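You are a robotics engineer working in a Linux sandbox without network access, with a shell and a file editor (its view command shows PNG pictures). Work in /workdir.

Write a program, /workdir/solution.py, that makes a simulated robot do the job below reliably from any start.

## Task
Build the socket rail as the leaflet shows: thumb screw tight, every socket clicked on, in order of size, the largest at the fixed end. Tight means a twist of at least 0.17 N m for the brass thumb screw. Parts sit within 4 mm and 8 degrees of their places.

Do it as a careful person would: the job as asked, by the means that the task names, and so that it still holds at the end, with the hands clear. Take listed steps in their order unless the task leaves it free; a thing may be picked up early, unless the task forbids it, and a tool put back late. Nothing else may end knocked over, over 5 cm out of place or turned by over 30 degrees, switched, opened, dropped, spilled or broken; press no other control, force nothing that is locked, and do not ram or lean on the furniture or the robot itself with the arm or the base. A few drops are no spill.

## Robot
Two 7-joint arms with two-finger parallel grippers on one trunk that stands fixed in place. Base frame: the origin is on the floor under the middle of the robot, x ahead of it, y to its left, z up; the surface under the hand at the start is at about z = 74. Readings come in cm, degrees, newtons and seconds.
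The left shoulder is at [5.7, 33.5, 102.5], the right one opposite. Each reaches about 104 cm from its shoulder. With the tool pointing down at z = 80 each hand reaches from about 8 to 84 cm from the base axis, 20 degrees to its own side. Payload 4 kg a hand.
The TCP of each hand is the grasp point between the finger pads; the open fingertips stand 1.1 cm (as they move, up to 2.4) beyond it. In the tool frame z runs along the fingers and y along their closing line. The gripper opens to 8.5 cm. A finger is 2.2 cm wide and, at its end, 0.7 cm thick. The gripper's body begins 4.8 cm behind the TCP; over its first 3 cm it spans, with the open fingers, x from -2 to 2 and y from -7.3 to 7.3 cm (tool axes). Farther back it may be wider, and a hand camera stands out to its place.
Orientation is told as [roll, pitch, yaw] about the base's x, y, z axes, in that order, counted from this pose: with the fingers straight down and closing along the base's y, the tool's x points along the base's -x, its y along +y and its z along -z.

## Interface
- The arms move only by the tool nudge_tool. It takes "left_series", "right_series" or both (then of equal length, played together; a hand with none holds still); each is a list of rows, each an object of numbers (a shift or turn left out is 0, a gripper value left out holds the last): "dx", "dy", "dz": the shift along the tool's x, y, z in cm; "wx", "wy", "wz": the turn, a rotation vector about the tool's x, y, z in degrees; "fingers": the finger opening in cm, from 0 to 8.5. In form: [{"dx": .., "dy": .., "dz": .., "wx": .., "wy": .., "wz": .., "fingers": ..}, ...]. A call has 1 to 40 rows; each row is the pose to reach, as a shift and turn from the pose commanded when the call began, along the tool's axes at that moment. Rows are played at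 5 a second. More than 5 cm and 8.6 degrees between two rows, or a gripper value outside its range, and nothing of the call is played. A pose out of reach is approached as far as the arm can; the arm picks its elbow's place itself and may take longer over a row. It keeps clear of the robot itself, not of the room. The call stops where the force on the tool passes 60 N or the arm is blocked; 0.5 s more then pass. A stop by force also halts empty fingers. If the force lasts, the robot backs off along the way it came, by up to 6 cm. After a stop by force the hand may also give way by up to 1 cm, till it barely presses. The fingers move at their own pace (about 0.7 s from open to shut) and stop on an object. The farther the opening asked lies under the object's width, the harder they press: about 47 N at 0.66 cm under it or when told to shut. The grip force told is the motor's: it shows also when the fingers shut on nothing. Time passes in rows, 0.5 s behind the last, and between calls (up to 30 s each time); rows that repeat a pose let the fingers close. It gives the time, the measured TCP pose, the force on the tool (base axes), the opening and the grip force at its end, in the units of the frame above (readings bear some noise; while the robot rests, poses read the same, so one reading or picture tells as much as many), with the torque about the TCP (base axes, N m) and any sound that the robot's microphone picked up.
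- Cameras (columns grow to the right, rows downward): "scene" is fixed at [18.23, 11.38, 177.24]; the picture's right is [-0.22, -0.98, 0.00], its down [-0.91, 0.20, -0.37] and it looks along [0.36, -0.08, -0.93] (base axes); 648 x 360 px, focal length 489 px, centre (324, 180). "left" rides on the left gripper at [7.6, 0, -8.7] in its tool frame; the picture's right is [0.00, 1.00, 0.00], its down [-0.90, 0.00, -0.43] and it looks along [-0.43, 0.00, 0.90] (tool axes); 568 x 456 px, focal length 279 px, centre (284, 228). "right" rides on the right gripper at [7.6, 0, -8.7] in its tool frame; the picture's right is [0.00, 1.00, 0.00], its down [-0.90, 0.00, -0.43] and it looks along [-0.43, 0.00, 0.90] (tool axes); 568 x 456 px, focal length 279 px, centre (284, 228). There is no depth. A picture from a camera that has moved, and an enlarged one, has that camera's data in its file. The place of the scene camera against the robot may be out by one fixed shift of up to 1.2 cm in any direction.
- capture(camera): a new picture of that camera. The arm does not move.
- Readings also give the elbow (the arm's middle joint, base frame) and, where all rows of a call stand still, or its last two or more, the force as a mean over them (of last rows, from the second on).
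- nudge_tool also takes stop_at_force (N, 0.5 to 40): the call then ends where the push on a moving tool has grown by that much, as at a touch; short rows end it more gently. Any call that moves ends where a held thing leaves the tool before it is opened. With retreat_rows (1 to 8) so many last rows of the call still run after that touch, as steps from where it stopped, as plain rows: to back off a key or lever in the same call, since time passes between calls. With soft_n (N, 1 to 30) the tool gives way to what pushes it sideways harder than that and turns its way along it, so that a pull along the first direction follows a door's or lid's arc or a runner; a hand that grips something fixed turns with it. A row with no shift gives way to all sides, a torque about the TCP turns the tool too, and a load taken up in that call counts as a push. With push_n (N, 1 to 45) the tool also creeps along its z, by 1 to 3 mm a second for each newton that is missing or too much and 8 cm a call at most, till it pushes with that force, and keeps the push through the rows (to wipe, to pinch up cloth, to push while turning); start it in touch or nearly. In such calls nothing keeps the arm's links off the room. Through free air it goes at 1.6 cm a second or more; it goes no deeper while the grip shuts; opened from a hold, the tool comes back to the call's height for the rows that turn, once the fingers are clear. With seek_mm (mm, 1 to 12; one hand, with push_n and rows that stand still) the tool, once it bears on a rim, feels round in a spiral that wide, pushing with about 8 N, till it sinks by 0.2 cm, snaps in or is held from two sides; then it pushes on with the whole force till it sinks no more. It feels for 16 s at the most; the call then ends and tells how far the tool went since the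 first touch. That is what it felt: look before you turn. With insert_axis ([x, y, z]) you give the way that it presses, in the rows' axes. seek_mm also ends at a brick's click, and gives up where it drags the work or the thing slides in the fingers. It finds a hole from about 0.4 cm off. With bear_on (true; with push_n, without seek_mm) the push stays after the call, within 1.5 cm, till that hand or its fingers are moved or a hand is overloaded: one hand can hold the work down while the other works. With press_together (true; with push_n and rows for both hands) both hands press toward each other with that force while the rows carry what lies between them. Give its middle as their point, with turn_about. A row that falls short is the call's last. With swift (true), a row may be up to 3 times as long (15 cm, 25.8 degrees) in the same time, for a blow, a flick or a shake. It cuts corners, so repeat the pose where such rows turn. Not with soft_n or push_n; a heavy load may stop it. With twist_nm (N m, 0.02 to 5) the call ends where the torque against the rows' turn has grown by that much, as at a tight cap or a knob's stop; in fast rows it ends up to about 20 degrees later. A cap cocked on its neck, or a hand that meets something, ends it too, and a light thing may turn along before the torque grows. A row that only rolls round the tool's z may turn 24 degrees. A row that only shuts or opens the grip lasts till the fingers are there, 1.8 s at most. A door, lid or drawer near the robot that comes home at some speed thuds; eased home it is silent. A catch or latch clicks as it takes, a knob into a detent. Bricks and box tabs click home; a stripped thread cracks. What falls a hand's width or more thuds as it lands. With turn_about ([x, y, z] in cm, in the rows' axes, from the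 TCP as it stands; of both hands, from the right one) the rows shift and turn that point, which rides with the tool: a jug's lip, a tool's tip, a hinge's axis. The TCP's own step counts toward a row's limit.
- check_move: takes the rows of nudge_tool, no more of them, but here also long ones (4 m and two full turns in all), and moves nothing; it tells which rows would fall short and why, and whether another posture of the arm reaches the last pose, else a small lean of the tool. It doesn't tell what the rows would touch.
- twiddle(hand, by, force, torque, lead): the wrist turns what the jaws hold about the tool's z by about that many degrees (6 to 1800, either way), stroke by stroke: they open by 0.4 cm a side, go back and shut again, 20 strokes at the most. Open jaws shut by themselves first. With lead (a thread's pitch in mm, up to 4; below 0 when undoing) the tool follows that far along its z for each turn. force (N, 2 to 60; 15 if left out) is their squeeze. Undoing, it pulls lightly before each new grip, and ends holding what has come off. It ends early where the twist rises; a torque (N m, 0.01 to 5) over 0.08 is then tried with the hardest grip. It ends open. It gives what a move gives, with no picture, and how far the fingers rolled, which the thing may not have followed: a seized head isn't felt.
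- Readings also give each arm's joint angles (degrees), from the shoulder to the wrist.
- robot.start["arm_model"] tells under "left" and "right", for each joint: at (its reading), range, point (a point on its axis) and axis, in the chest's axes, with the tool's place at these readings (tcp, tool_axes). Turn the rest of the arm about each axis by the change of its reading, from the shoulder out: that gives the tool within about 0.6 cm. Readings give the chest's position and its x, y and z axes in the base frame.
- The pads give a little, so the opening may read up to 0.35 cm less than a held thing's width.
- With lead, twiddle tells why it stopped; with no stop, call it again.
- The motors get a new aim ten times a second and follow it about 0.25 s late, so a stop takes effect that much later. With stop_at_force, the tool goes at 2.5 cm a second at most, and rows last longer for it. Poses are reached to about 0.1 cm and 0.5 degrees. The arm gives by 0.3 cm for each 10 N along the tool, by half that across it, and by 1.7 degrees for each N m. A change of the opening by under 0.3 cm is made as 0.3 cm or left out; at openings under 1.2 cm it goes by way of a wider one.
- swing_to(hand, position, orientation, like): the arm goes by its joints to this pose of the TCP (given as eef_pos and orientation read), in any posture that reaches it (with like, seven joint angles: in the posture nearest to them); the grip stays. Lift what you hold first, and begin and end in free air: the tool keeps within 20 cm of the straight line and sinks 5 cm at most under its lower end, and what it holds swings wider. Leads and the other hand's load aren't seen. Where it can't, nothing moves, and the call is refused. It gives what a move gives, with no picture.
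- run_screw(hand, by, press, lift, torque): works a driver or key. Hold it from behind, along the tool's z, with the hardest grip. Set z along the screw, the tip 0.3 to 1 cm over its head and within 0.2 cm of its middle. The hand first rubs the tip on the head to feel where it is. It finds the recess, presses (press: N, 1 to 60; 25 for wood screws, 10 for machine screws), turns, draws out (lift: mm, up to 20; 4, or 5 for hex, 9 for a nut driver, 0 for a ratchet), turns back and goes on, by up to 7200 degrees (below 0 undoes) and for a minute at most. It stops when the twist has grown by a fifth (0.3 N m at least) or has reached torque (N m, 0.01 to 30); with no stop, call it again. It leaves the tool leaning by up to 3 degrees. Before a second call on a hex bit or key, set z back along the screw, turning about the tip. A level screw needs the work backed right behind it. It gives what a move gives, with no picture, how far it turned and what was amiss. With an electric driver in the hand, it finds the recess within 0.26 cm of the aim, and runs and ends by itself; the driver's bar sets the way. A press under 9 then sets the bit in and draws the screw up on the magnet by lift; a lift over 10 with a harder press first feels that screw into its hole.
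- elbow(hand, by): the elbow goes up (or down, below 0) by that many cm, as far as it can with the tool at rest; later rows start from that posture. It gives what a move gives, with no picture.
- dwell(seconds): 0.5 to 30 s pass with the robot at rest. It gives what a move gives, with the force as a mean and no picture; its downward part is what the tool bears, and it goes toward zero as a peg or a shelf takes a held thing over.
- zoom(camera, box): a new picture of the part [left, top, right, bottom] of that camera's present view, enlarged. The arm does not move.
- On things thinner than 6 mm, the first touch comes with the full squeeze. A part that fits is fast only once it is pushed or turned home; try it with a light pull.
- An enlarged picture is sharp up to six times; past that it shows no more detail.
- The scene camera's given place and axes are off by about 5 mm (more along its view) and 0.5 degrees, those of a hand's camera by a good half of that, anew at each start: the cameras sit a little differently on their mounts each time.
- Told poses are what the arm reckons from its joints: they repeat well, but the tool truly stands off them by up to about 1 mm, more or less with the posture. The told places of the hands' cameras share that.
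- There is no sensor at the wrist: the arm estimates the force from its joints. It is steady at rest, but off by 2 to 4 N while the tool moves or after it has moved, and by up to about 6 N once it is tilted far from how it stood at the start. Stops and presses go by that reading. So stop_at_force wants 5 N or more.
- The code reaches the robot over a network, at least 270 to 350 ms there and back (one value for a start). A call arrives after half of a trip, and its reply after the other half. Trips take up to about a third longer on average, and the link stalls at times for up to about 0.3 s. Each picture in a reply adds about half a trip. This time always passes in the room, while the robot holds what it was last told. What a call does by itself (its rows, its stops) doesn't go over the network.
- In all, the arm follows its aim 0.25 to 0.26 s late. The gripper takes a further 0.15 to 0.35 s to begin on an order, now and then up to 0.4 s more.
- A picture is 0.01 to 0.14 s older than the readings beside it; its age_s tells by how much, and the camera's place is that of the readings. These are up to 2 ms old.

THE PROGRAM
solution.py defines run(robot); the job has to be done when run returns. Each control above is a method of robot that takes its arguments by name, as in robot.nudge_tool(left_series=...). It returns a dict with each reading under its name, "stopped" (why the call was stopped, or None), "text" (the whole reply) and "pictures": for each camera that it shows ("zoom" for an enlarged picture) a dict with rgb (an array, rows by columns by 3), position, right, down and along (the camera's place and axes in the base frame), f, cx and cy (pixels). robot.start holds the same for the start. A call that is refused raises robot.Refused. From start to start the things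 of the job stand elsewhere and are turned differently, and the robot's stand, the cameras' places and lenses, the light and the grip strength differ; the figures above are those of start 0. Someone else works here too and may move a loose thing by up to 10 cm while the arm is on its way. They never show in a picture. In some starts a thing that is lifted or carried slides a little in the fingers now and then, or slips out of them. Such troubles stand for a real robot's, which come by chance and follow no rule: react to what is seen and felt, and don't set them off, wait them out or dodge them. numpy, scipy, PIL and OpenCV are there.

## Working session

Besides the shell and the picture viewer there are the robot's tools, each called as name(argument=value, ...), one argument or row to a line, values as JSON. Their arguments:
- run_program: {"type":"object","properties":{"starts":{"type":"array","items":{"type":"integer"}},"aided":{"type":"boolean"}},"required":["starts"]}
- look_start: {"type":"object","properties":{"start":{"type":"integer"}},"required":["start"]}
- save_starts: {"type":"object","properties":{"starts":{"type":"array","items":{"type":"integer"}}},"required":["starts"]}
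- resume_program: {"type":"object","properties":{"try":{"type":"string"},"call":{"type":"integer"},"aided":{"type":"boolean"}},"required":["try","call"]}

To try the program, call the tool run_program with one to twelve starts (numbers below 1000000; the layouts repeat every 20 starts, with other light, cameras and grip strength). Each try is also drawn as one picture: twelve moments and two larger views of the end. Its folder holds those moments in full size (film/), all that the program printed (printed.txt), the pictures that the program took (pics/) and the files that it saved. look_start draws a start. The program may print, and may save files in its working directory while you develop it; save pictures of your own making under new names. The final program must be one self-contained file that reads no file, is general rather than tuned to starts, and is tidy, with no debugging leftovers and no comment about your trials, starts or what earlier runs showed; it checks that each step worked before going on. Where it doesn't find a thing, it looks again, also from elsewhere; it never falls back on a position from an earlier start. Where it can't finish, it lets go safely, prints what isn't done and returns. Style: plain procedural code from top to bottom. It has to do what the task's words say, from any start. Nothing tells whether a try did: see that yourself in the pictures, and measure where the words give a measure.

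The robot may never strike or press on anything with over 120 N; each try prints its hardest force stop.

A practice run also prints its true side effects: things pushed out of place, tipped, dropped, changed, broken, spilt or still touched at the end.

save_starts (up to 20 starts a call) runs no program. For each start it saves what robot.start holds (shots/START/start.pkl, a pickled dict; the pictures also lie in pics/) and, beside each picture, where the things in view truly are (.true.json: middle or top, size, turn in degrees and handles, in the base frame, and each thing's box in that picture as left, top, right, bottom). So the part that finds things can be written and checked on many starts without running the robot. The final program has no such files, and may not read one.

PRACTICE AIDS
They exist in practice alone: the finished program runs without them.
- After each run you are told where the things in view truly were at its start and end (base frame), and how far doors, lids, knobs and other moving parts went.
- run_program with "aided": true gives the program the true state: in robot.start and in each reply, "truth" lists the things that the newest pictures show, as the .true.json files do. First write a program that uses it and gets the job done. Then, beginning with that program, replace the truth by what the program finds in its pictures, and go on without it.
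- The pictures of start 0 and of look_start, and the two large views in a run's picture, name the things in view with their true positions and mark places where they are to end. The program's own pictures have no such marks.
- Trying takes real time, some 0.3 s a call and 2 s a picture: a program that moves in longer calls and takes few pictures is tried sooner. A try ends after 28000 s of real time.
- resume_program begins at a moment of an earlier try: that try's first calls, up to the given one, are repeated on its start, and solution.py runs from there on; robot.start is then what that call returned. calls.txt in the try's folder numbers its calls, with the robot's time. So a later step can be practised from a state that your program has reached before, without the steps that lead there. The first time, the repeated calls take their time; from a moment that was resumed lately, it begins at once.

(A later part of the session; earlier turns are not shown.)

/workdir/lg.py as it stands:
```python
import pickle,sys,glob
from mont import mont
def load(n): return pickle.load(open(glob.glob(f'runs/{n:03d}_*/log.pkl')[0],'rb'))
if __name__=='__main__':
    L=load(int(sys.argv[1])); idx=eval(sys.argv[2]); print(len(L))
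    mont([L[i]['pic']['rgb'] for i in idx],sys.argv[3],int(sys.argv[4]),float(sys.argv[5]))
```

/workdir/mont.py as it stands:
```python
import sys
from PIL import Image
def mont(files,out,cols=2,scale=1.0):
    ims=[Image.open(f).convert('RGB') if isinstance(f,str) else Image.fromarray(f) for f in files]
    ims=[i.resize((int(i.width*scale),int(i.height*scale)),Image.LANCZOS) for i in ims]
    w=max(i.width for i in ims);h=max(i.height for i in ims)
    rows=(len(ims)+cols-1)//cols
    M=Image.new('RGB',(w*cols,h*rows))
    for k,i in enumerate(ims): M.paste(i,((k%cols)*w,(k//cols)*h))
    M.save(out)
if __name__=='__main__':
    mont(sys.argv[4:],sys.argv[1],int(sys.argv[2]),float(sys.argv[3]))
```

run_program(
  starts=[0],
)

```text
start 0: the program ran to its end; ended at 192 s after 101 calls; force stops 0; side effects: none; picture: runs/008_start0/film.png
truly, at the start (base frame, cm): red rail clip middle [65.8, -2.1, 76.4], turned -4.0 degrees; red rail clip middle [72.9, 0.2, 76.4], turned 50.0 degrees; red rail clip middle [68.4, -36.6, 75.2], turned -107.0 degrees; red rail clip middle [59.8, -31.2, 76.4], turned 52.0 degrees; red rail clip middle [62.3, -13.0, 76.4], turned -149.0 degrees; red rail clip middle [63.7, 3.9, 76.4], turned -110.0 degrees; red rail clip middle [70.1, -28.3, 76.4], turned -80.0 degrees; red rail clip middle [78.8, -29.5, 76.0], turned -173.0 degrees; black rail stop middle [45.9, -7.0, 76.3], turned -133.0 degrees; twenty-four millimetre impact socket middle [62.2, 26.7, 77.1], turned -90.0 degrees; twenty-two millimetre impact socket middle [70.1, 8.3, 77.1], turned -36.0 degrees; twenty-one millimetre impact socket middle [69.9, 35.8, 76.7], turned -134.0 degrees; nineteen millimetre impact socket middle [62.2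, 20.1, 77.1], turned -90.0 degrees; seventeen millimetre impact socket middle [60.8, 39.6, 75.3], turned -12.0 degrees; fifteen millimetre impact socket middle [68.8, 20.1, 77.1], turned -90.0 degrees; thirteen millimetre impact socket middle [60.7, 10.9, 76.4], turned -70.0 degrees
truly, at the end (base frame, cm): red rail clip middle [54.2, 15.2, 77.1], turned -88.0 degrees; red rail clip middle [72.9, 0.2, 76.4], turned 50.0 degrees; red rail clip middle [68.4, -36.6, 75.2], turned -107.0 degrees; red rail clip middle [59.8, -31.2, 76.4], turned 52.0 degrees; red rail clip middle [70.8, -8.0, 76.4], turned -150.0 degrees; red rail clip middle [54.2, 11.3, 77.1], turned -90.0 degrees; red rail clip middle [70.1, -28.3, 76.4], turned -80.0 degrees; red rail clip middle [78.9, -29.5, 76.0], turned -175.0 degrees; black rail stop middle [45.9, -7.0, 76.3], turned -133.0 degrees; twenty-four millimetre impact socket middle [54.3, 19.1, 78.5], turned -90.0 degrees; twenty-two millimetre impact socket middle [70.1, 8.3, 77.1], turned -36.0 degrees; twenty-one millimetre impact socket middle [69.9, 35.8, 76.7], turned -134.0 degrees; nineteen millimetre impact socket middle [54.2, 15.2, 79.0], turned -85.0 degrees; seventeen millimetre impact socket middle [60.8, 39.6, 75.3], turned -12.0 degrees; fifteen millimetre impact socket middle [68.8, 20.1, 77.1], turned -90.0 degrees; thirteen millimetre impact socket middle [60.7, 10.9, 76.4], turned -70.0 degrees
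, 0.0, -90.4] F [-2.0, -1.9, -0.2] M [0.23, -0.41, 0.06] w 1.23 46.3 []
at t 131.2 [62.22, 26.74, 79.27] [0.0, -0.1, 90.2] F [2.3, -0.1, 1.5] M [0.09, 0.21, -0.04] w 4.92 0.1 []
grip t 133.4 [62.27, 26.67, 79.26] [0.0, 0.2, 90.1] F [2.0, -0.1, 1.1] M [0.04, 0.26, 0.04] w 3.48 45.7 []
goal [54.17 19.17 81.2 ]
touch t 140.5 [54.17, 19.12, 80.88] [0.0, 0.1, 89.8] F [1.0, 1.8, 0.7] M [-0.26, 0.1, -0.07] w 3.48 46.1 []
push 10 t 142.6 [54.19, 19.1, 80.69] [0.0, 0.2, 89.8] F [-1.5, 1.5, 7.8] M [-0.1, 0.04, -0.05] w 3.48 46.5 []
push 20 t 144.8 [54.2, 19.1, 80.69] [-0.1, 0.2, 89.8] F [-2.9, 2.5, 17.9] M [-0.26, 0.25, -0.04] w 3.48 45.7 []
push 30 t 146.9 [54.21, 19.09, 80.45] [-0.2, 0.2, 89.9] F [-5.7, 3.1, 26.0] M [-0.12, 0.29, -0.05] w 3.48 46.5 []
push 40 t 149.0 [54.22, 19.07, 80.28] [-0.3, 0.1, 89.9] F [-9.3, 4.6, 37.2] M [-0.05, 0.31, -0.07] w 3.48 46.0 []
pull t 150.8 [54.24, 19.05, 80.26] [-0.2, 0.1, 90.3] F [-5.1, 3.2, 22.9] M [-0.12, 0.06, -0.07] w 3.48 46.4 []
at t 161.0 [62.21, 20.07, 79.28] [-0.1, 0.1, 89.9] F [0.8, 1.3, 1.8] M [-0.27, 0.15, 0.11] w 4.23 0.1 []
grip t 163.2 [62.21, 20.06, 79.35] [-0.2, 0.1, 90.3] F [0.5, 1.2, 2.2] M [-0.24, 0.03, 0.09] w 2.88 47.3 []
goal [54.17 15.37 81.26]
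touch t 169.9 [54.25, 15.31, 82.55] [-0.1, -0.1, 120.0] F [0.8, 1.9, 2.6] M [-0.23, 0.1, -0.03] w 2.88 46.5 ["stopped in row 1 (left hand): the force on the tool changed by as much as was asked; the commanded pose now lies on the row's line, as far along as the tool got"]
turn t 171.4 [54.21, 15.34, 82.54] [0.0, 0.2, 109.8] F [0.5, 1.5, 6.2] M [-0.05, 0.18, 0.04] w 2.88 47.1 []
turn t 172.9 [54.19, 15.37, 82.54] [-0.1, 0.0, 99.7] F [1.6, 1.9, 3.4] M [-0.17, 0.24, 0.01] w 2.88 46.7 []
turn t 174.3 [54.15, 15.32, 82.25] [-0.2, -0.2, 90.0] F [2.8, 1.8, 1.3] M [-0.18, 0.45, 0.02] w 2.88 46.7 []
turn t 175.9 [54.24, 15.32, 82.19] [0.1, -0.2, 80.1] F [0.9, 2.1, 5.3] M [-0.28, 0.13, 0.3] w 2.88 46.5 []
push 10 t 178.0 [54.25, 15.31, 82.17] [0.1, -0.2, 80.1] F [-0.3, 2.6, 8.9] M [-0.27, 0.19, 0.31] w 2.88 47.0 []
push 20 t 180.1 [54.26, 15.24, 81.68] [-0.1, -0.1, 79.7] F [-2.6, 2.7, 18.1] M [-0.33, 0.14, 0.09] w 2.88 47.4 []
push 30 t 182.2 [54.25, 15.24, 81.04] [-0.1, -0.1, 79.5] F [-6.7, 4.1, 27.1] M [-0.24, 0.17, -0.05] w 2.88 47.1 ['heard: snap']
push 40 t 184.2 [54.28, 15.23, 80.74] [-0.1, -0.2, 79.5] F [-9.5, 5.7, 38.2] M [-0.24, 0.34, -0.01] w 2.85 46.8 []
pull t 186.9 [54.11, 15.51, 80.72] [0.3, 0.4, 119.9] F [-8.4, 6.5, 23.7] M [0.0, 0.13, -0.39] w 2.88 46.7 []
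```

```bash
cd /workdir; cat runs/008*/printed.txt | cut -c1-330; python3 lg.py 8 '[0,1,2,3,11,12,13,14,15,17,18,19]' m3.png 4 .75
```

```text
at t 15.8 [62.35, -13.0, 78.91] [0.2, -0.1, -149.3] F [-1.3, 0.4, 3.1] M [-0.09, -0.17, 0.11] w 3.0 0.0 []
grip t 17.5 [62.35, -12.99, 78.96] [0.2, -0.1, -149.3] F [-1.3, 0.4, 3.2] M [-0.08, -0.19, 0.14] w 0.0 36.0 []
block t 23.2 [54.15, -15.25, 79.64] [-0.2, 0.2, -90.1] F [-0.7, -2.2, -0.1] M [0.24, -0.08, 0.11] w 0.0 36.5 []
slide t 25.3 [54.14, -13.56, 79.79] [0.4, 0.0, -90.1] F [-0.7, -2.5, -1.8] M [0.27, -0.12, 0.02] w 0.0 36.6 []
slide t 27.0 [54.16, -11.89, 79.67] [-0.2, 0.1, -89.6] F [0.8, -2.5, 0.0] M [0.29, 0.06, 0.11] w 0.0 36.0 []
slide t 28.8 [54.22, -9.8, 79.81] [-0.2, -0.3, -90.1] F [-1.4, -3.8, -1.4] M [0.53, -0.43, 0.01] w 0.0 36.1 []
slide t 32.1 [54.18, -4.31, 79.75] [0.2, -0.1, -90.1] F [-1.0, -1.7, 0.5] M [0.21, -0.26, -0.01] w 0.0 36.4 []
slide t 37.6 [54.09, 5.69, 79.67] [0.2, -0.1, -90.1] F [-0.1, -3.5, 0.5] M [0.43, -0.07, 0.12] w 0.0 36.3 []
home t 44.1 [54.21, 19.42, 79.97] [0.2, 0.3, -90.0] F [-0.7, -1.7, -0.5] M [0.19, -0.23, 0.13] w 0.0 36.7 []
at t 53.5 [65.72, -2.07, 78.99] [0.0, -0.1, -94.2] F [-1.1, -1.2, -0.3] M [0.16, -0.24, 0.1] w 3.0 0.0 []
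grip t 55.3 [65.75, -2.1, 79.03] [0.0, 0.0, -94.2] F [-1.1, -1.2, -0.1] M [0.16, -0.23, 0.11] w 1.23 47.0 []
block t 61.3 [54.23, -15.35, 79.77] [0.0, 0.3, 180.0] F [-2.1, -0.3, 1.7] M [-0.02, -0.41, 0.1] w 1.23 47.0 []
slide t 63.6 [54.15, -13.48, 79.74] [0.0, -0.3, -180.0] F [-2.0, -4.0, 3.3] M [0.32, -0.43, 0.15] w 1.23 46.3 []
slide t 65.1 [54.21, -11.81, 79.72] [0.0, -0.2, -179.9] F [-1.4, -2.5, 1.4] M [0.17, -0.29, 0.11] w 1.23 46.6 []
slide t 66.9 [54.12, -9.85, 79.71] [0.1, 0.1, 179.6] F [-2.8, -3.1, 2.2] M [0.46, -0.4, -0.01] w 1.23 46.5 []
slide t 70.0 [54.2, -4.34, 79.71] [0.1, 0.2, -179.9] F [-1.5, -2.9, -1.3] M [0.36, -0.24, 0.0] w 1.23 47.0 []
slide t 75.4 [54.11, 5.67, 79.72] [0.0, -0.3, -179.9] F [-1.6, -3.8, -1.5] M [0.39, -0.5, 0.11] w 1.23 46.7 []
home t 80.3 [54.21, 15.67, 79.72] [-0.3, 0.3, -179.9] F [-1.2, -2.5, -1.4] M [0.3, -0.26, 0.05] w 1.23 46.6 []
at t 92.0 [63.7, 3.92, 79.02] [0.1, 0.0, -110.2] F [-2.6, -1.5, 1.4] M [0.2, -0.41, 0.05] w 3.0 0.0 []
grip t 93.5 [63.7, 3.92, 79.05] [0.1, 0.0, -110.2] F [-2.4, -1.5, 1.7] M [0.19, -0.41, 0.06] w 1.23 47.2 []
block t 99.3 [54.11, -15.38, 79.71] [0.2, -0.4, -89.8] F [-2.3, -1.7, 0.9] M [0.23, -0.31, 0.14] w 1.23 46.8 []
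slide t 102.2 [54.15, -13.55, 79.72] [0.0, 0.2, -89.9] F [-3.2, -3.1, 0.4] M [0.44, -0.47, 0.12] w 1.23 46.8 []
slide t 103.9 [54.15, -11.86, 79.72] [0.0, 0.1, -90.2] F [-1.5, -0.7, -0.9] M [0.08, -0.28, 0.04] w 1.23 46.7 []
slide t 105.6 [54.15, -9.77, 79.74] [0.0, 0.1, -89.9] F [0.6, -2.3, 1.5] M [0.32, -0.09, 0.02] w 1.23 46.7 []
slide t 108.7 [54.19, -4.43, 79.73] [-0.1, 0.1, -89.9] F [-2.0, -3.1, -0.8] M [0.45, -0.29, 0.2] w 1.23 46.8 []
slide t 114.2 [54.17, 5.73, 79.69] [-0.1, -0.4, -89.9] F [-1.3, -3.0, 0.7] M [0.33, -0.29, 0.01] w 1.23 46.4 []
home t 117.5 [54.24, 11.8, 79.74] [-0.1, 0.0, -90.4] F [-2.0, -1.9, -0.2] M [0.23, -0.41, 0.06] w 1.23 46.3 []
at t 131.2 [62.22, 26.74, 79.27] [0.0, -0.1, 90.2] F [2.3, -0.1, 1.5] M [0.09, 0.21, -0.04] w 4.92 0.1 []
grip t 133.4 [62.27, 26.67, 79.26] [0.0, 0.2, 90.1] F [2.0, -0.1, 1.1] M [0.04, 0.26, 0.04] w 3.48 45.7 []
goal [54.17 19.17 81.2 ]
touch t 140.5 [54.17, 19.12, 80.88] [0.0, 0.1, 89.8] F [1.0, 1.8, 0.7] M [-0.26, 0.1, -0.07] w 3.48 46.1 []
push 10 t 142.6 [54.19, 19.1, 80.69] [0.0, 0.2, 89.8] F [-1.5, 1.5, 7.8] M [-0.1, 0.04, -0.05] w 3.48 46.5 []
push 20 t 144.8 [54.2, 19.1, 80.69] [-0.1, 0.2, 89.8] F [-2.9, 2.5, 17.9] M [-0.26, 0.25, -0.04] w 3.48 45.7 []
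push 30 t 146.9 [54.21, 19.09, 80.45] [-0.2, 0.2, 89.9] F [-5.7, 3.1, 26.0] M [-0.12, 0.29, -0.05] w 3.48 46.5 []
push 40 t 149.0 [54.22, 19.07, 80.28] [-0.3, 0.1, 89.9] F [-9.3, 4.6, 37.2] M [-0.05, 0.31, -0.07] w 3.48 46.0 []
pull t 150.8 [54.24, 19.05, 80.26] [-0.2, 0.1, 90.3] F [-5.1, 3.2, 22.9] M [-0.12, 0.06, -0.07] w 3.48 46.4 []
at t 161.0 [62.21, 20.07, 79.28] [-0.1, 0.1, 89.9] F [0.8, 1.3, 1.8] M [-0.27, 0.15, 0.11] w 4.23 0.1 []
grip t 163.2 [62.21, 20.06, 79.35] [-0.2, 0.1, 90.3] F [0.5, 1.2, 2.2] M [-0.24, 0.03, 0.09] w 2.88 47.3 []
goal [54.17 15.37 81.26]
touch t 169.9 [54.25, 15.31, 82.55] [-0.1, -0.1, 120.0] F [0.8, 1.9, 2.6] M [-0.23, 0.1, -0.03] w 2.88 46.5 ["stopped in row 1 (left hand): the force on the tool changed by as much as was asked; the commanded pose now lies on the row's line, as far along as the tool got"]
turn t 171.4 [54.21, 15.34, 82.54] [0.0, 0.2, 109.8] F [0.5, 1.5, 6.2] M [-0.05, 0.18, 0.04] w 2.88 47.1 []
turn t 172.9 [54.19, 15.37, 82.54] [-0.1, 0.0, 99.7] F [1.6, 1.9, 3.4] M [-0.17, 0.24, 0.01] w 2.88 46.7 []
turn t 174.3 [54.15, 15.32, 82.25] [-0.2, -0.2, 90.0] F [2.8, 1.8, 1.3] M [-0.18, 0.45, 0.02] w 2.88 46.7 []
turn t 175.9 [54.24, 15.32, 82.19] [0.1, -0.2, 80.1] F [0.9, 2.1, 5.3] M [-0.28, 0.13, 0.3] w 2.88 46.5 []
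push 10 t 178.0 [54.25, 15.31, 82.17] [0.1, -0.2, 80.1] F [-0.3, 2.6, 8.9] M [-0.27, 0.19, 0.31] w 2.88 47.0 []
push 20 t 180.1 [54.26, 15.24, 81.68] [-0.1, -0.1, 79.7] F [-2.6, 2.7, 18.1] M [-0.33, 0.14, 0.09] w 2.88 47.4 []
push 30 t 182.2 [54.25, 15.24, 81.04] [-0.1, -0.1, 79.5] F [-6.7, 4.1, 27.1] M [-0.24, 0.17, -0.05] w 2.88 47.1 ['heard: snap']
push 40 t 184.2 [54.28, 15.23, 80.74] [-0.1, -0.2, 79.5] F [-9.5, 5.7, 38.2] M [-0.24, 0.34, -0.01] w 2.85 46.8 []
pull t 186.9 [54.11, 15.51, 80.72] [0.3, 0.4, 119.9] F [-8.4, 6.5, 23.7] M [0.0, 0.13, -0.39] w 2.88 46.7 []
20
```

View /workdir/m3.png

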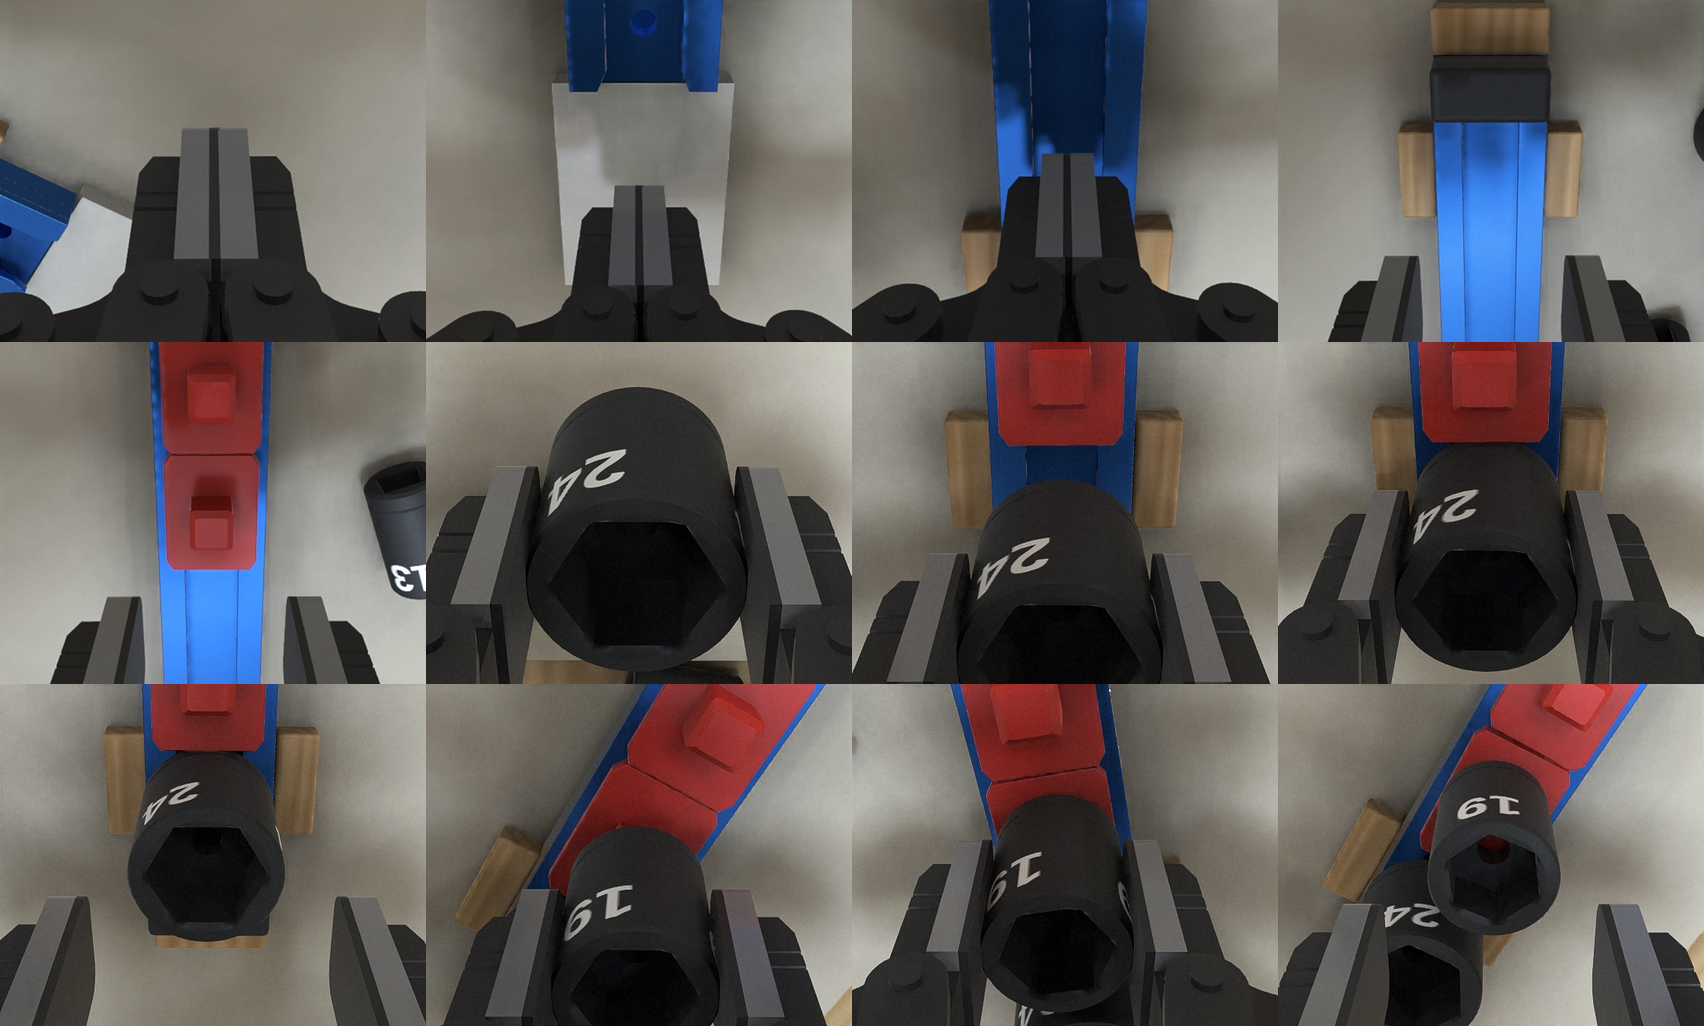

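```bash
cd /workdir; ls; ls src; cat exp.sh; cat src/base0.py; cat src/kin0.py
```

```text
e1.py
e2.py
e3.py
e4.py
e5.py
exp.sh
lg.py
m1.png
m2.png
m3.png
mont.py
pics
runs
sc0.png
sc10.png
shots
shp.py
solution.py
src
start0
t1.py
t10.py
t2.py
t3.py
t4.py
t5.py
t6.py
t7.py
t8.py
t9.py
tmp.pkl
base0.py
kin0.py
p1_geom.py
p3_fit.py
#!/bin/bash
cat src/base0.py src/kin0.py $1 > solution.py
import numpy as np, cv2, pickle
from scipy.spatial.transform import Rotation as Rot
R0=np.diag([-1.,1,-1])
S={}
def ori(rpy): return Rot.from_euler('xyz',rpy,degrees=True).as_matrix()@R0
def rpy(R): return Rot.from_matrix(R@R0).as_euler('xyz',degrees=True)
def rz(a): return Rot.from_euler('z',a,degrees=True).as_matrix()
def ry(a): return Rot.from_euler('y',a,degrees=True).as_matrix()
def rx(a): return Rot.from_euler('x',a,degrees=True).as_matrix()
def down(yaw,tilt=0): return rz(yaw)@ry(tilt)@R0
def init(robot): S['robot']=robot; S['r']=robot.start; S['log']=[]
def call(name,**k):
    r=getattr(S['robot'],name)(**k)
    if 'left_eef_pos' in r: S['r']=r
    return r
def pose(h): return np.array(S['r'][h+'_eef_pos']),ori(S['r'][h+'_orientation'])
def rows_to(h,way,fingers=None,step=4.5,turn=8):
    p0,Q0=pose(h); p,Q=p0,Q0; rows=[]
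    for p1,Q1 in way:
        p1=np.array(p1,float); w=Rot.from_matrix(Q.T@Q1).as_rotvec()
        n=int(max(1,np.ceil(np.linalg.norm(p1-p)/step),np.ceil(np.degrees(np.linalg.norm(w))/turn)))
        for i in range(1,n+1):
            d=Q0.T@(p+(p1-p)*i/n-p0); v=Rot.from_matrix(Q0.T@Q@Rot.from_rotvec(w*i/n).as_matrix()).as_rotvec(degrees=True)
            row=dict(zip(['dx','dy','dz','wx','wy','wz'],map(float,[*d,*v])))
            if fingers is not None: row['fingers']=fingers
            rows.append(row)
        p,Q=p1,Q1
    return rows
def move(h,p,Q=None,fingers=None,step=4.5,turn=8,**k):
    if Q is None: Q=pose(h)[1]
    rows=rows_to(h,[(p,Q)],fingers,step,turn)
    r=call('nudge_tool',**{h+'_series':rows[:40]},**k)
    if len(rows)>40 and not r['stopped']: return move(h,p,Q,fingers,step,turn,**k)
    return r
def grip(h,w,n=1):
    return call('nudge_tool',**{h+'_series':[{'fingers':w}]*n})
def show(h,tag=''):
    r=S['r']; print(tag,'t',r['time'],r[h+'_eef_pos'],r[h+'_orientation'],'F',r[h+'_ft_force'],'M',r[h+'_moment'],'w',r[h+'_grip_width'],r[h+'_grip_force'],r['stopped'],{k:v for k,v in r.items() if 'sound' in k or 'heard' in k})
CAM=np.array([7.6,0,-8.7]); ALONG=np.array([-.43,0,.903])
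def camlook(h,target,dist,yaw,tilt=25.5):
    Q=down(yaw,tilt); return np.array(target)-Q@(CAM+dist*ALONG),Q
def zoomat(h,X,rad):
    p,Q=pose(h); c=p+Q@CAM; A=np.array([Q@[0,1,0],Q@[-.903,0,-.43],Q@ALONG]); v=A@(np.array(X)-c)
    u=279*v[:2]/v[2]+[284,228]; hh=max(38,279*rad/v[2]); hw=hh*568/456
    u=np.clip(u,[hw,hh],[568-hw,456-hh])
    r=call('zoom',camera=h,box=[float(u[0]-hw),float(u[1]-hh),float(u[0]+hw),float(u[1]+hh)])
    keep(h,r['pictures']['zoom'],r); return r
def snap(h):
    r=call('capture',camera=h); keep(h,r['pictures'][h],r); return r
def keep(h,pic,r):
    S['log'].append(dict(hand=h,pic=pic,pose=pose(h),truth=r.get('truth'),r={k:v for k,v in S['r'].items() if k not in('pictures','text','truth')}))
def dump(): pickle.dump(S['log'],open('log.pkl','wb'))
def skew(v):
    K=np.zeros(v.shape[:-1]+(3,3)); K[...,0,1],K[...,0,2],K[...,1,2]=-v[...,2],v[...,1],-v[...,0]
    return K-np.swapaxes(K,-1,-2)
def make_arm(start,h):
    m=start['arm_model'][h]; C=np.array(start['chest axes'],float).T; c=np.array(start['chest position'])
    ax=np.array(m['axis'])@C.T; ax/=np.linalg.norm(ax,axis=1)[:,None]
    U,_,V=np.linalg.svd(C@np.array(m['tool_axes']).T)
    return dict(at=np.array(m['at']),range=np.array(m['range']),axis=ax,point=np.array(m['point'])@C.T+c,tcp=C@m['tcp']+c,Q=U@V,K=skew(ax))
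def fk(A,q):
    a=np.radians(np.atleast_2d(q)-A['at']); n=len(a); R=np.tile(np.eye(3),(n,1,1)); t=np.zeros((n,3)); P=[];W=[]
    for j in range(7):
        P.append(R@A['point'][j]+t); W.append(R@A['axis'][j]); K=A['K'][j]
        R=R@(np.eye(3)+np.sin(a[:,j,None,None])*K+(1-np.cos(a[:,j,None,None]))*(K@K)); t=P[-1]-R@A['point'][j]
    return R@A['tcp']+t,R@A['Q'],np.stack(P,1),np.stack(W,1)
def ik(A,p,Q,q,wt=(1,1,1,1,1,1,1),its=30):
    q=np.array(np.atleast_2d(q),float); wt=np.array(wt,float)
    for _ in range(its):
        x,R,P,W=fk(A,q)
        e=np.concatenate([(p-x)/30,Rot.from_matrix(Q@R.transpose(0,2,1)).as_rotvec()],1)
        if np.abs(e).max()<1e-4: break
        J=np.concatenate([np.cross(W,x[:,None]-P)/30,W],2).transpose(0,2,1)*wt
        d=(J.transpose(0,2,1)@np.linalg.solve(J@J.transpose(0,2,1)+1e-4*np.eye(6),e[...,None]))[...,0]*wt
        q+=np.degrees(d/np.maximum(1,np.abs(d).max(1,keepdims=True)/.4))
    return q,np.abs(e).max(1)<1e-3
def postures(A,p,Q,swivels=(-50,-25,0,25,50)):
    x,Z,P,W=[v[0] for v in fk(A,np.zeros(7))]
    sg=np.sign(W.sum(1)); l1,l2,l3=P[3,2]-P[1,2],P[5,2]-P[3,2],x[2]-P[5,2]
    v=p-l3*Q[:,2]-P[1]; d=np.linalg.norm(v)
    if d>l1+l2-.3: return np.zeros((0,7))
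    u=v/d; up=np.array([0,0,1.])-u[2]*u; up/=np.linalg.norm(up); a=(l1*l1-l2*l2+d*d)/(2*d); out=[]
    for s in np.radians(swivels):
        e=a*u+np.sqrt(max(l1*l1-a*a,1e-6))*(np.cos(s)*up+np.sin(s)*np.cross(u,up))
        z=e/l1; y=np.cross(e,v-e); y/=np.linalg.norm(y); U=np.stack([np.cross(y,z),y,z],1)
        q4=np.degrees(np.arccos(np.clip(z@(v-e)/l2,-1,1)))
        sh=Rot.from_matrix(U).as_euler('ZYZ',degrees=True); w=Rot.from_matrix((U@ry(q4)).T@Q@Z.T).as_euler('ZYZ',degrees=True)
        for ww in (w,[w[0]+180,-w[1],w[2]+180]): out.append((np.r_[sh,q4,ww]*sg+180)%360-180)
    q,ok=ik(A,p,Q,out,(1,1,.05,1,1,1,1),8)
    return q[ok&(q>A['range'][:,0]+3).all(1)&(q<A['range'][:,1]-3).all(1)]
np.set_printoptions(precision=2,suppress=True,linewidth=160)
def sw(h,p,Q,s=(0,)):
    A=S.setdefault(h,make_arm(S['robot'].start,h))
    p=np.array(p,float); qs=postures(A,p,Q,s); q0=np.array(S['r'][h+'_joint angles'])
    if not len(qs): print('none',p); return
    q=qs[np.argmin(np.abs(qs-q0).max(1))]
    r=call('swing_to',hand=h,position=p.tolist(),orientation=rpy(Q).tolist(),like=q.tolist())
    if r['stopped']: print(r['stopped'])
def show(h,tag=''):
    r=S['r']; print(tag,'t',r['time'],r[h+'_eef_pos'],r[h+'_orientation'],'F',r[h+'_ft_force'],'M',r[h+'_moment'],'w',r[h+'_grip_width'],r[h+'_grip_force'],[l for l in r['text'].split('\n') if not l.startswith(('left','right','chest','time'))])
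def tip(w): return -3.27+np.sqrt(5.7**2-(w/2-.55)**2)
```

```bash
cd /workdir; cat src/p1_geom.py; cat src/p3_fit.py
```

```text
"""Builds the socket rail: eight clips, the stop, the thumb screw, then the sockets by size.

Lengths are in cm, angles in degrees. A pose is a place p and a matrix Q whose columns are
the axes of the tool or part, both in the base frame.
"""
import cv2
import numpy as np
from scipy import ndimage
from scipy.spatial import ConvexHull
from scipy.spatial.transform import Rotation

X, Y, Z = np.eye(3)
FINGERS_DOWN = np.diag([-1.0, 1.0, -1.0])


# ---------------------------------------------------------------- geometry

def unit(v):
    v = np.asarray(v, float)
    return v / (np.linalg.norm(v, axis=-1, keepdims=True) + 1e-12)


def turn(axis, degrees=1.0):
    """The rotation by so many degrees for each unit of the axis' length."""
    return Rotation.from_rotvec(np.asarray(axis, float) * degrees, degrees=True).as_matrix()


def turn_of(Q):
    return Rotation.from_matrix(Q).as_rotvec(degrees=True)


def angle(a, b):
    return float(np.degrees(np.arccos(np.clip(unit(a) @ unit(b), -1, 1))))


def heading(v):
    return float(np.degrees(np.arctan2(v[1], v[0])))


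def wrap(degrees, period=360):
    return (degrees + period / 2) % period - period / 2


def frame(z, y):
    """Axes with the given z, and y as near to the given one as can be."""
    z = unit(z)
    x = unit(np.cross(y, z))
    return np.stack([x, np.cross(z, x), z], 1)


def pointing_down(yaw, tilt=0.0):
    """The tool's axes; a positive tilt leans the wrist away from the camera's side."""
    return turn(Z, yaw) @ turn(Y, tilt) @ FINGERS_DOWN


def block(xs, ys, zs):
    return np.array([[x, y, z] for x in xs for y in ys for z in zs], float)


def slab(length, width, corner, zs):
    """The corners of a centred box whose upright edges are cut off."""
    a, b = length / 2, width / 2
    return np.vstack([block((-a, a), (corner - b, b - corner), zs),
                      block((corner - a, a - corner), (-b, b), zs)])


def ring(radius, z, sides=40):
    a = np.arange(sides) * 2 * np.pi / sides
    return np.stack([radius * np.cos(a), radius * np.sin(a), np.full(sides, float(z))], 1)


def lathe(*profile):
    return np.vstack([ring(radius, z) for radius, z in profile])


def depth_in(planes, points):
    """How far each point lies inside a union of convex pieces; negative outside."""
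    return -(points @ planes[..., :3].transpose(0, 2, 1) + planes[:, None, :, 3]).max(2).min(0)


def make_shape(pieces, marks=(), spacing=0.12):
    """A union of convex pieces, with points along its edges and along marked loops."""
    planes, lines = [], []
    for piece in pieces:
        hull = ConvexHull(piece)
        normals = hull.equations[:, :3]
        planes.append(hull.equations[np.unique(hull.equations.round(4), axis=0, return_index=True)[1]])
        for i, others in enumerate(hull.neighbors):
            for j in others[others > i]:
                if normals[i] @ normals[j] < 0.9999:
                    a, b = piece[np.intersect1d(hull.simplices[i], hull.simplices[j])]
                    lines.append((a, b, normals[i], normals[j], normals[i] @ normals[j] < 0.88))
    for loop, normal in marks:
        lines += [(a, b, normal, normal, True) for a, b in zip(loop, np.roll(loop, 1, 0))]
    most = max(map(len, planes))
    planes = np.array([np.resize(p, (most, 4)) for p in planes])
    rows = []
    for a, b, n1, n2, sharp in lines:
        count = max(1, round(np.linalg.norm(b - a) / spacing))
        rows += [np.r_[a + (b - a) * (k + 0.5) / count, unit(b - a), n1, n2, sharp] for k in range(count)]
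    rows = np.array(rows)
    real = depth_in(planes, rows[:, :3]) < 0.005
    for n, other in ((rows[:, 6:9], rows[:, 9:12]), (rows[:, 9:12], rows[:, 6:9])):
        slant = other - n * (n * other).sum(1, keepdims=True)
        beyond = rows[:, :3] + 0.03 * unit(slant)
        seam = (depth_in(planes, beyond - 0.01 * n) > 0.005) & (depth_in(planes, beyond + 0.01 * n) < -0.005)
        real &= ~(seam & (np.linalg.norm(slant, axis=1) > 0.5))
    return {'pieces': pieces, 'planes': planes, 'edges': rows[real]}


# ---------------------------------------------------------------- fitting shapes to pictures

def project(view, points):
    """Pixels (column, row) and depths of points."""
    v = (points - view['eye']) @ view['axes'].T
    depth = np.maximum(v[..., 2], 0.5)
    return view['f'] * v[..., :2] / depth[..., None] + view['centre'], depth


def sample(image, pixels, outside=0):
    flat = np.ascontiguousarray(pixels, np.float32)
    flat = flat[None] if flat.ndim == 2 else flat
    values = cv2.remap(image, flat, None, cv2.INTER_LINEAR, borderValue=(outside,) * 3)
    return values[0] if pixels.ndim == 2 else values


def stretched(part):
    return part['Q'] * [part.get('wide', 1), part.get('wide', 1), 1]


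def paint(view, pieces, p, Q, image=None):
    """The silhouette of convex pieces at a pose."""
    image = np.zeros(view['rgb'].shape[:2], np.uint8) if image is None else image
    for piece in pieces:
        pixels = np.clip(project(view, piece @ Q.T + p)[0], -20000, 20000)
        cv2.fillConvexPoly(image, cv2.convexHull(np.round(pixels * 8).astype(np.int32)), 1, shift=3)
    return image


def seen_edges(view, part, every=1):
    """The edge points of a part that a view shows, and how each moves with the part's pose."""
    shape, M = part['shape'], stretched(part)
    edges = shape['edges'][::every]
    ray = np.linalg.solve(M, view['eye'] - part['p']) - edges[:, :3]
    front1, front2 = (edges[:, 6:9] * ray).sum(1) > 0, (edges[:, 9:12] * ray).sum(1) > 0
    keep = (front1 ^ front2) | (front1 & front2 & (edges[:, 12] > 0))
    edges, ray, contour = edges[keep], ray[keep], (front1 ^ front2)[keep]
    normals = shape['planes'][..., :3].transpose(0, 2, 1)
    rate = ray @ normals + 1e-9
    reach = -(edges[:, :3] @ normals + shape['planes'][:, None, :, 3] + 0.004) / rate
    enter, leave = np.where(rate < 0, reach, -9).max(2), np.where(rate > 0, reach, 9).min(2)
    points = edges[:, :3] @ M.T + part['p']
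    pixels, depth = project(view, points)
    keep = ~((enter < leave) & (leave > 0)).any(0)
    if len(pixels):
        keep &= sample(view['clear'], pixels) > 0.99
    edges, points, pixels, depth = edges[keep], points[keep], pixels[keep], depth[keep]
    outline = (contour & ~(enter < leave).any(0))[keep]
    across = unit(np.cross(points - view['eye'], edges[:, 3:6] @ M.T))
    across *= np.where((across * ((edges[:, 6:9] + edges[:, 9:12]) @ M.T)).sum(1) < 0, -1, 1)[:, None]
    normal = across @ view['axes'][:2].T
    size = np.linalg.norm(normal, axis=1, keepdims=True)
    across = across / size
    widening = (across * ((edges[:, :3] * [1, 1, 0]) @ part['Q'].T)).sum(1)
    moves = np.c_[across, np.cross(points - part['p'], across), widening]
    return {'pixels': pixels, 'normal': normal / size, 'cm': depth / view['f'], 'outline': outline, 'moves': moves}


def mask_gaps(view, part, seen, reach):
    """How far outside each outline point the border of the part's colour lies."""
    gaps = -sample(border_map(view, part['colour']), seen['pixels']) * seen['cm']
    return gaps, seen['outline'] / (1 + (gaps / np.where(gaps > 0, reach / 2, reach)) ** 2)


def edge_gaps(view, part, seen, reach):
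    """How far outside each edge point the picture has an edge, and how clear that is."""
    step = max(0.5, reach / seen['cm'].mean() / 12)
    half = max(5, int(reach / seen['cm'].mean() / step) + 2)
    offsets = np.arange(-half, half + 1) * step
    pixels = seen['pixels'][:, None] + offsets[:, None] * seen['normal'][:, None]
    across = sample(view['soft'], pixels)
    change = across[:, 2:] - across[:, :-2]
    strength = np.linalg.norm(change, axis=2) / (step ** 0.5 * (across.mean((1, 2))[:, None] + 25))
    if part['colour']:
        border = sample(border_map(view, part['colour']), pixels[:, 1:-1])
        leaving = (np.gradient(border, axis=1) > 0) * np.exp(-(border * seen['cm'][:, None] / 0.15) ** 2)
        strength *= np.where(seen['outline'][:, None], 0.15 + 0.85 * leaving, 1)
    peak = np.zeros(strength.shape, bool)
    peak[:, 1:-1] = (strength[:, 1:-1] > strength[:, :-2]) & (strength[:, 1:-1] >= strength[:, 2:])
    best = (peak * np.sqrt(strength) * np.exp(-(offsets[1:-1] / offsets[-1]) ** 2)).argmax(1)
    best = np.clip(best, 1, strength.shape[1] - 2)
    index = np.arange(len(best))
    before, top, after = (strength[index, best + k] for k in (-1, 0, 1))
    shift = np.clip((after - before) / (2 * (2 * top - before - after) + 1e-6), -0.5, 0.5)
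    gaps = (offsets[best + 1] + shift * step) * seen['cm']
    clear = peak[index, best] * top ** 2 / (top ** 2 + 0.07 ** 2)
    return gaps, clear / (1 + (gaps / np.maximum(reach / 3, 0.6 * seen['cm'])) ** 2)


def fit(views, part, reaches, coarse=False, held=(0, 0, 0, 0, 0, 0, 1e4), slack=0.02):
    """Moves a part until its edges lie on the pictures' edges.

    held tells how firmly shift, turn and width are to stay; each view may give by about slack.
    The result's 'match' is the share of the outline that was found, 'detail' that of the inner edges.
    """
    part = dict(part)
    count = 7 + 2 * len(views)
    prior = np.r_[held, np.full(count - 7, (0.003 / slack) ** 2)]
    moved = np.zeros(count)
    for reach in reaches:
        H, g, outer, inner = np.diag(prior + 2e-3), -prior * moved, [], []
        for k, view in enumerate(views):
            own = slice(7 + 2 * k, 9 + 2 * k)
            view = dict(view, eye=view['eye'] - moved[own] @ view['axes'][:2])
            seen = seen_edges(view, part, 3 if coarse else 1)
            if seen['outline'].sum() < 4:
                continue
            gaps, weights = (mask_gaps if coarse else edge_gaps)(view, part, seen, reach)
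            outer.append(weights[seen['outline']].mean())
            inner.append(weights[~seen['outline']].sum() / (1 + (~seen['outline']).sum()))
            weights = weights * np.where(seen['outline'], 1, 0.6 if reach < 0.09 else 0.1) / seen['outline'].sum()
            J = np.zeros((len(gaps), count))
            J[:, :7], J[:, own] = seen['moves'], seen['normal']
            H += (J.T * weights) @ J
            g += J.T @ (weights * gaps)
        step = np.linalg.solve(H, g)
        step /= max(1, np.linalg.norm(step[3:6]) / 0.35)
        moved += step
        part.update(p=part['p'] + step[:3], Q=turn(np.degrees(step[3:6])) @ part['Q'],
                    wide=part.get('wide', 1) + step[6], give=moved[7:],
                    match=np.mean(outer) if outer else 0.0, detail=np.mean(inner) if inner else 0.0)
    return part
```

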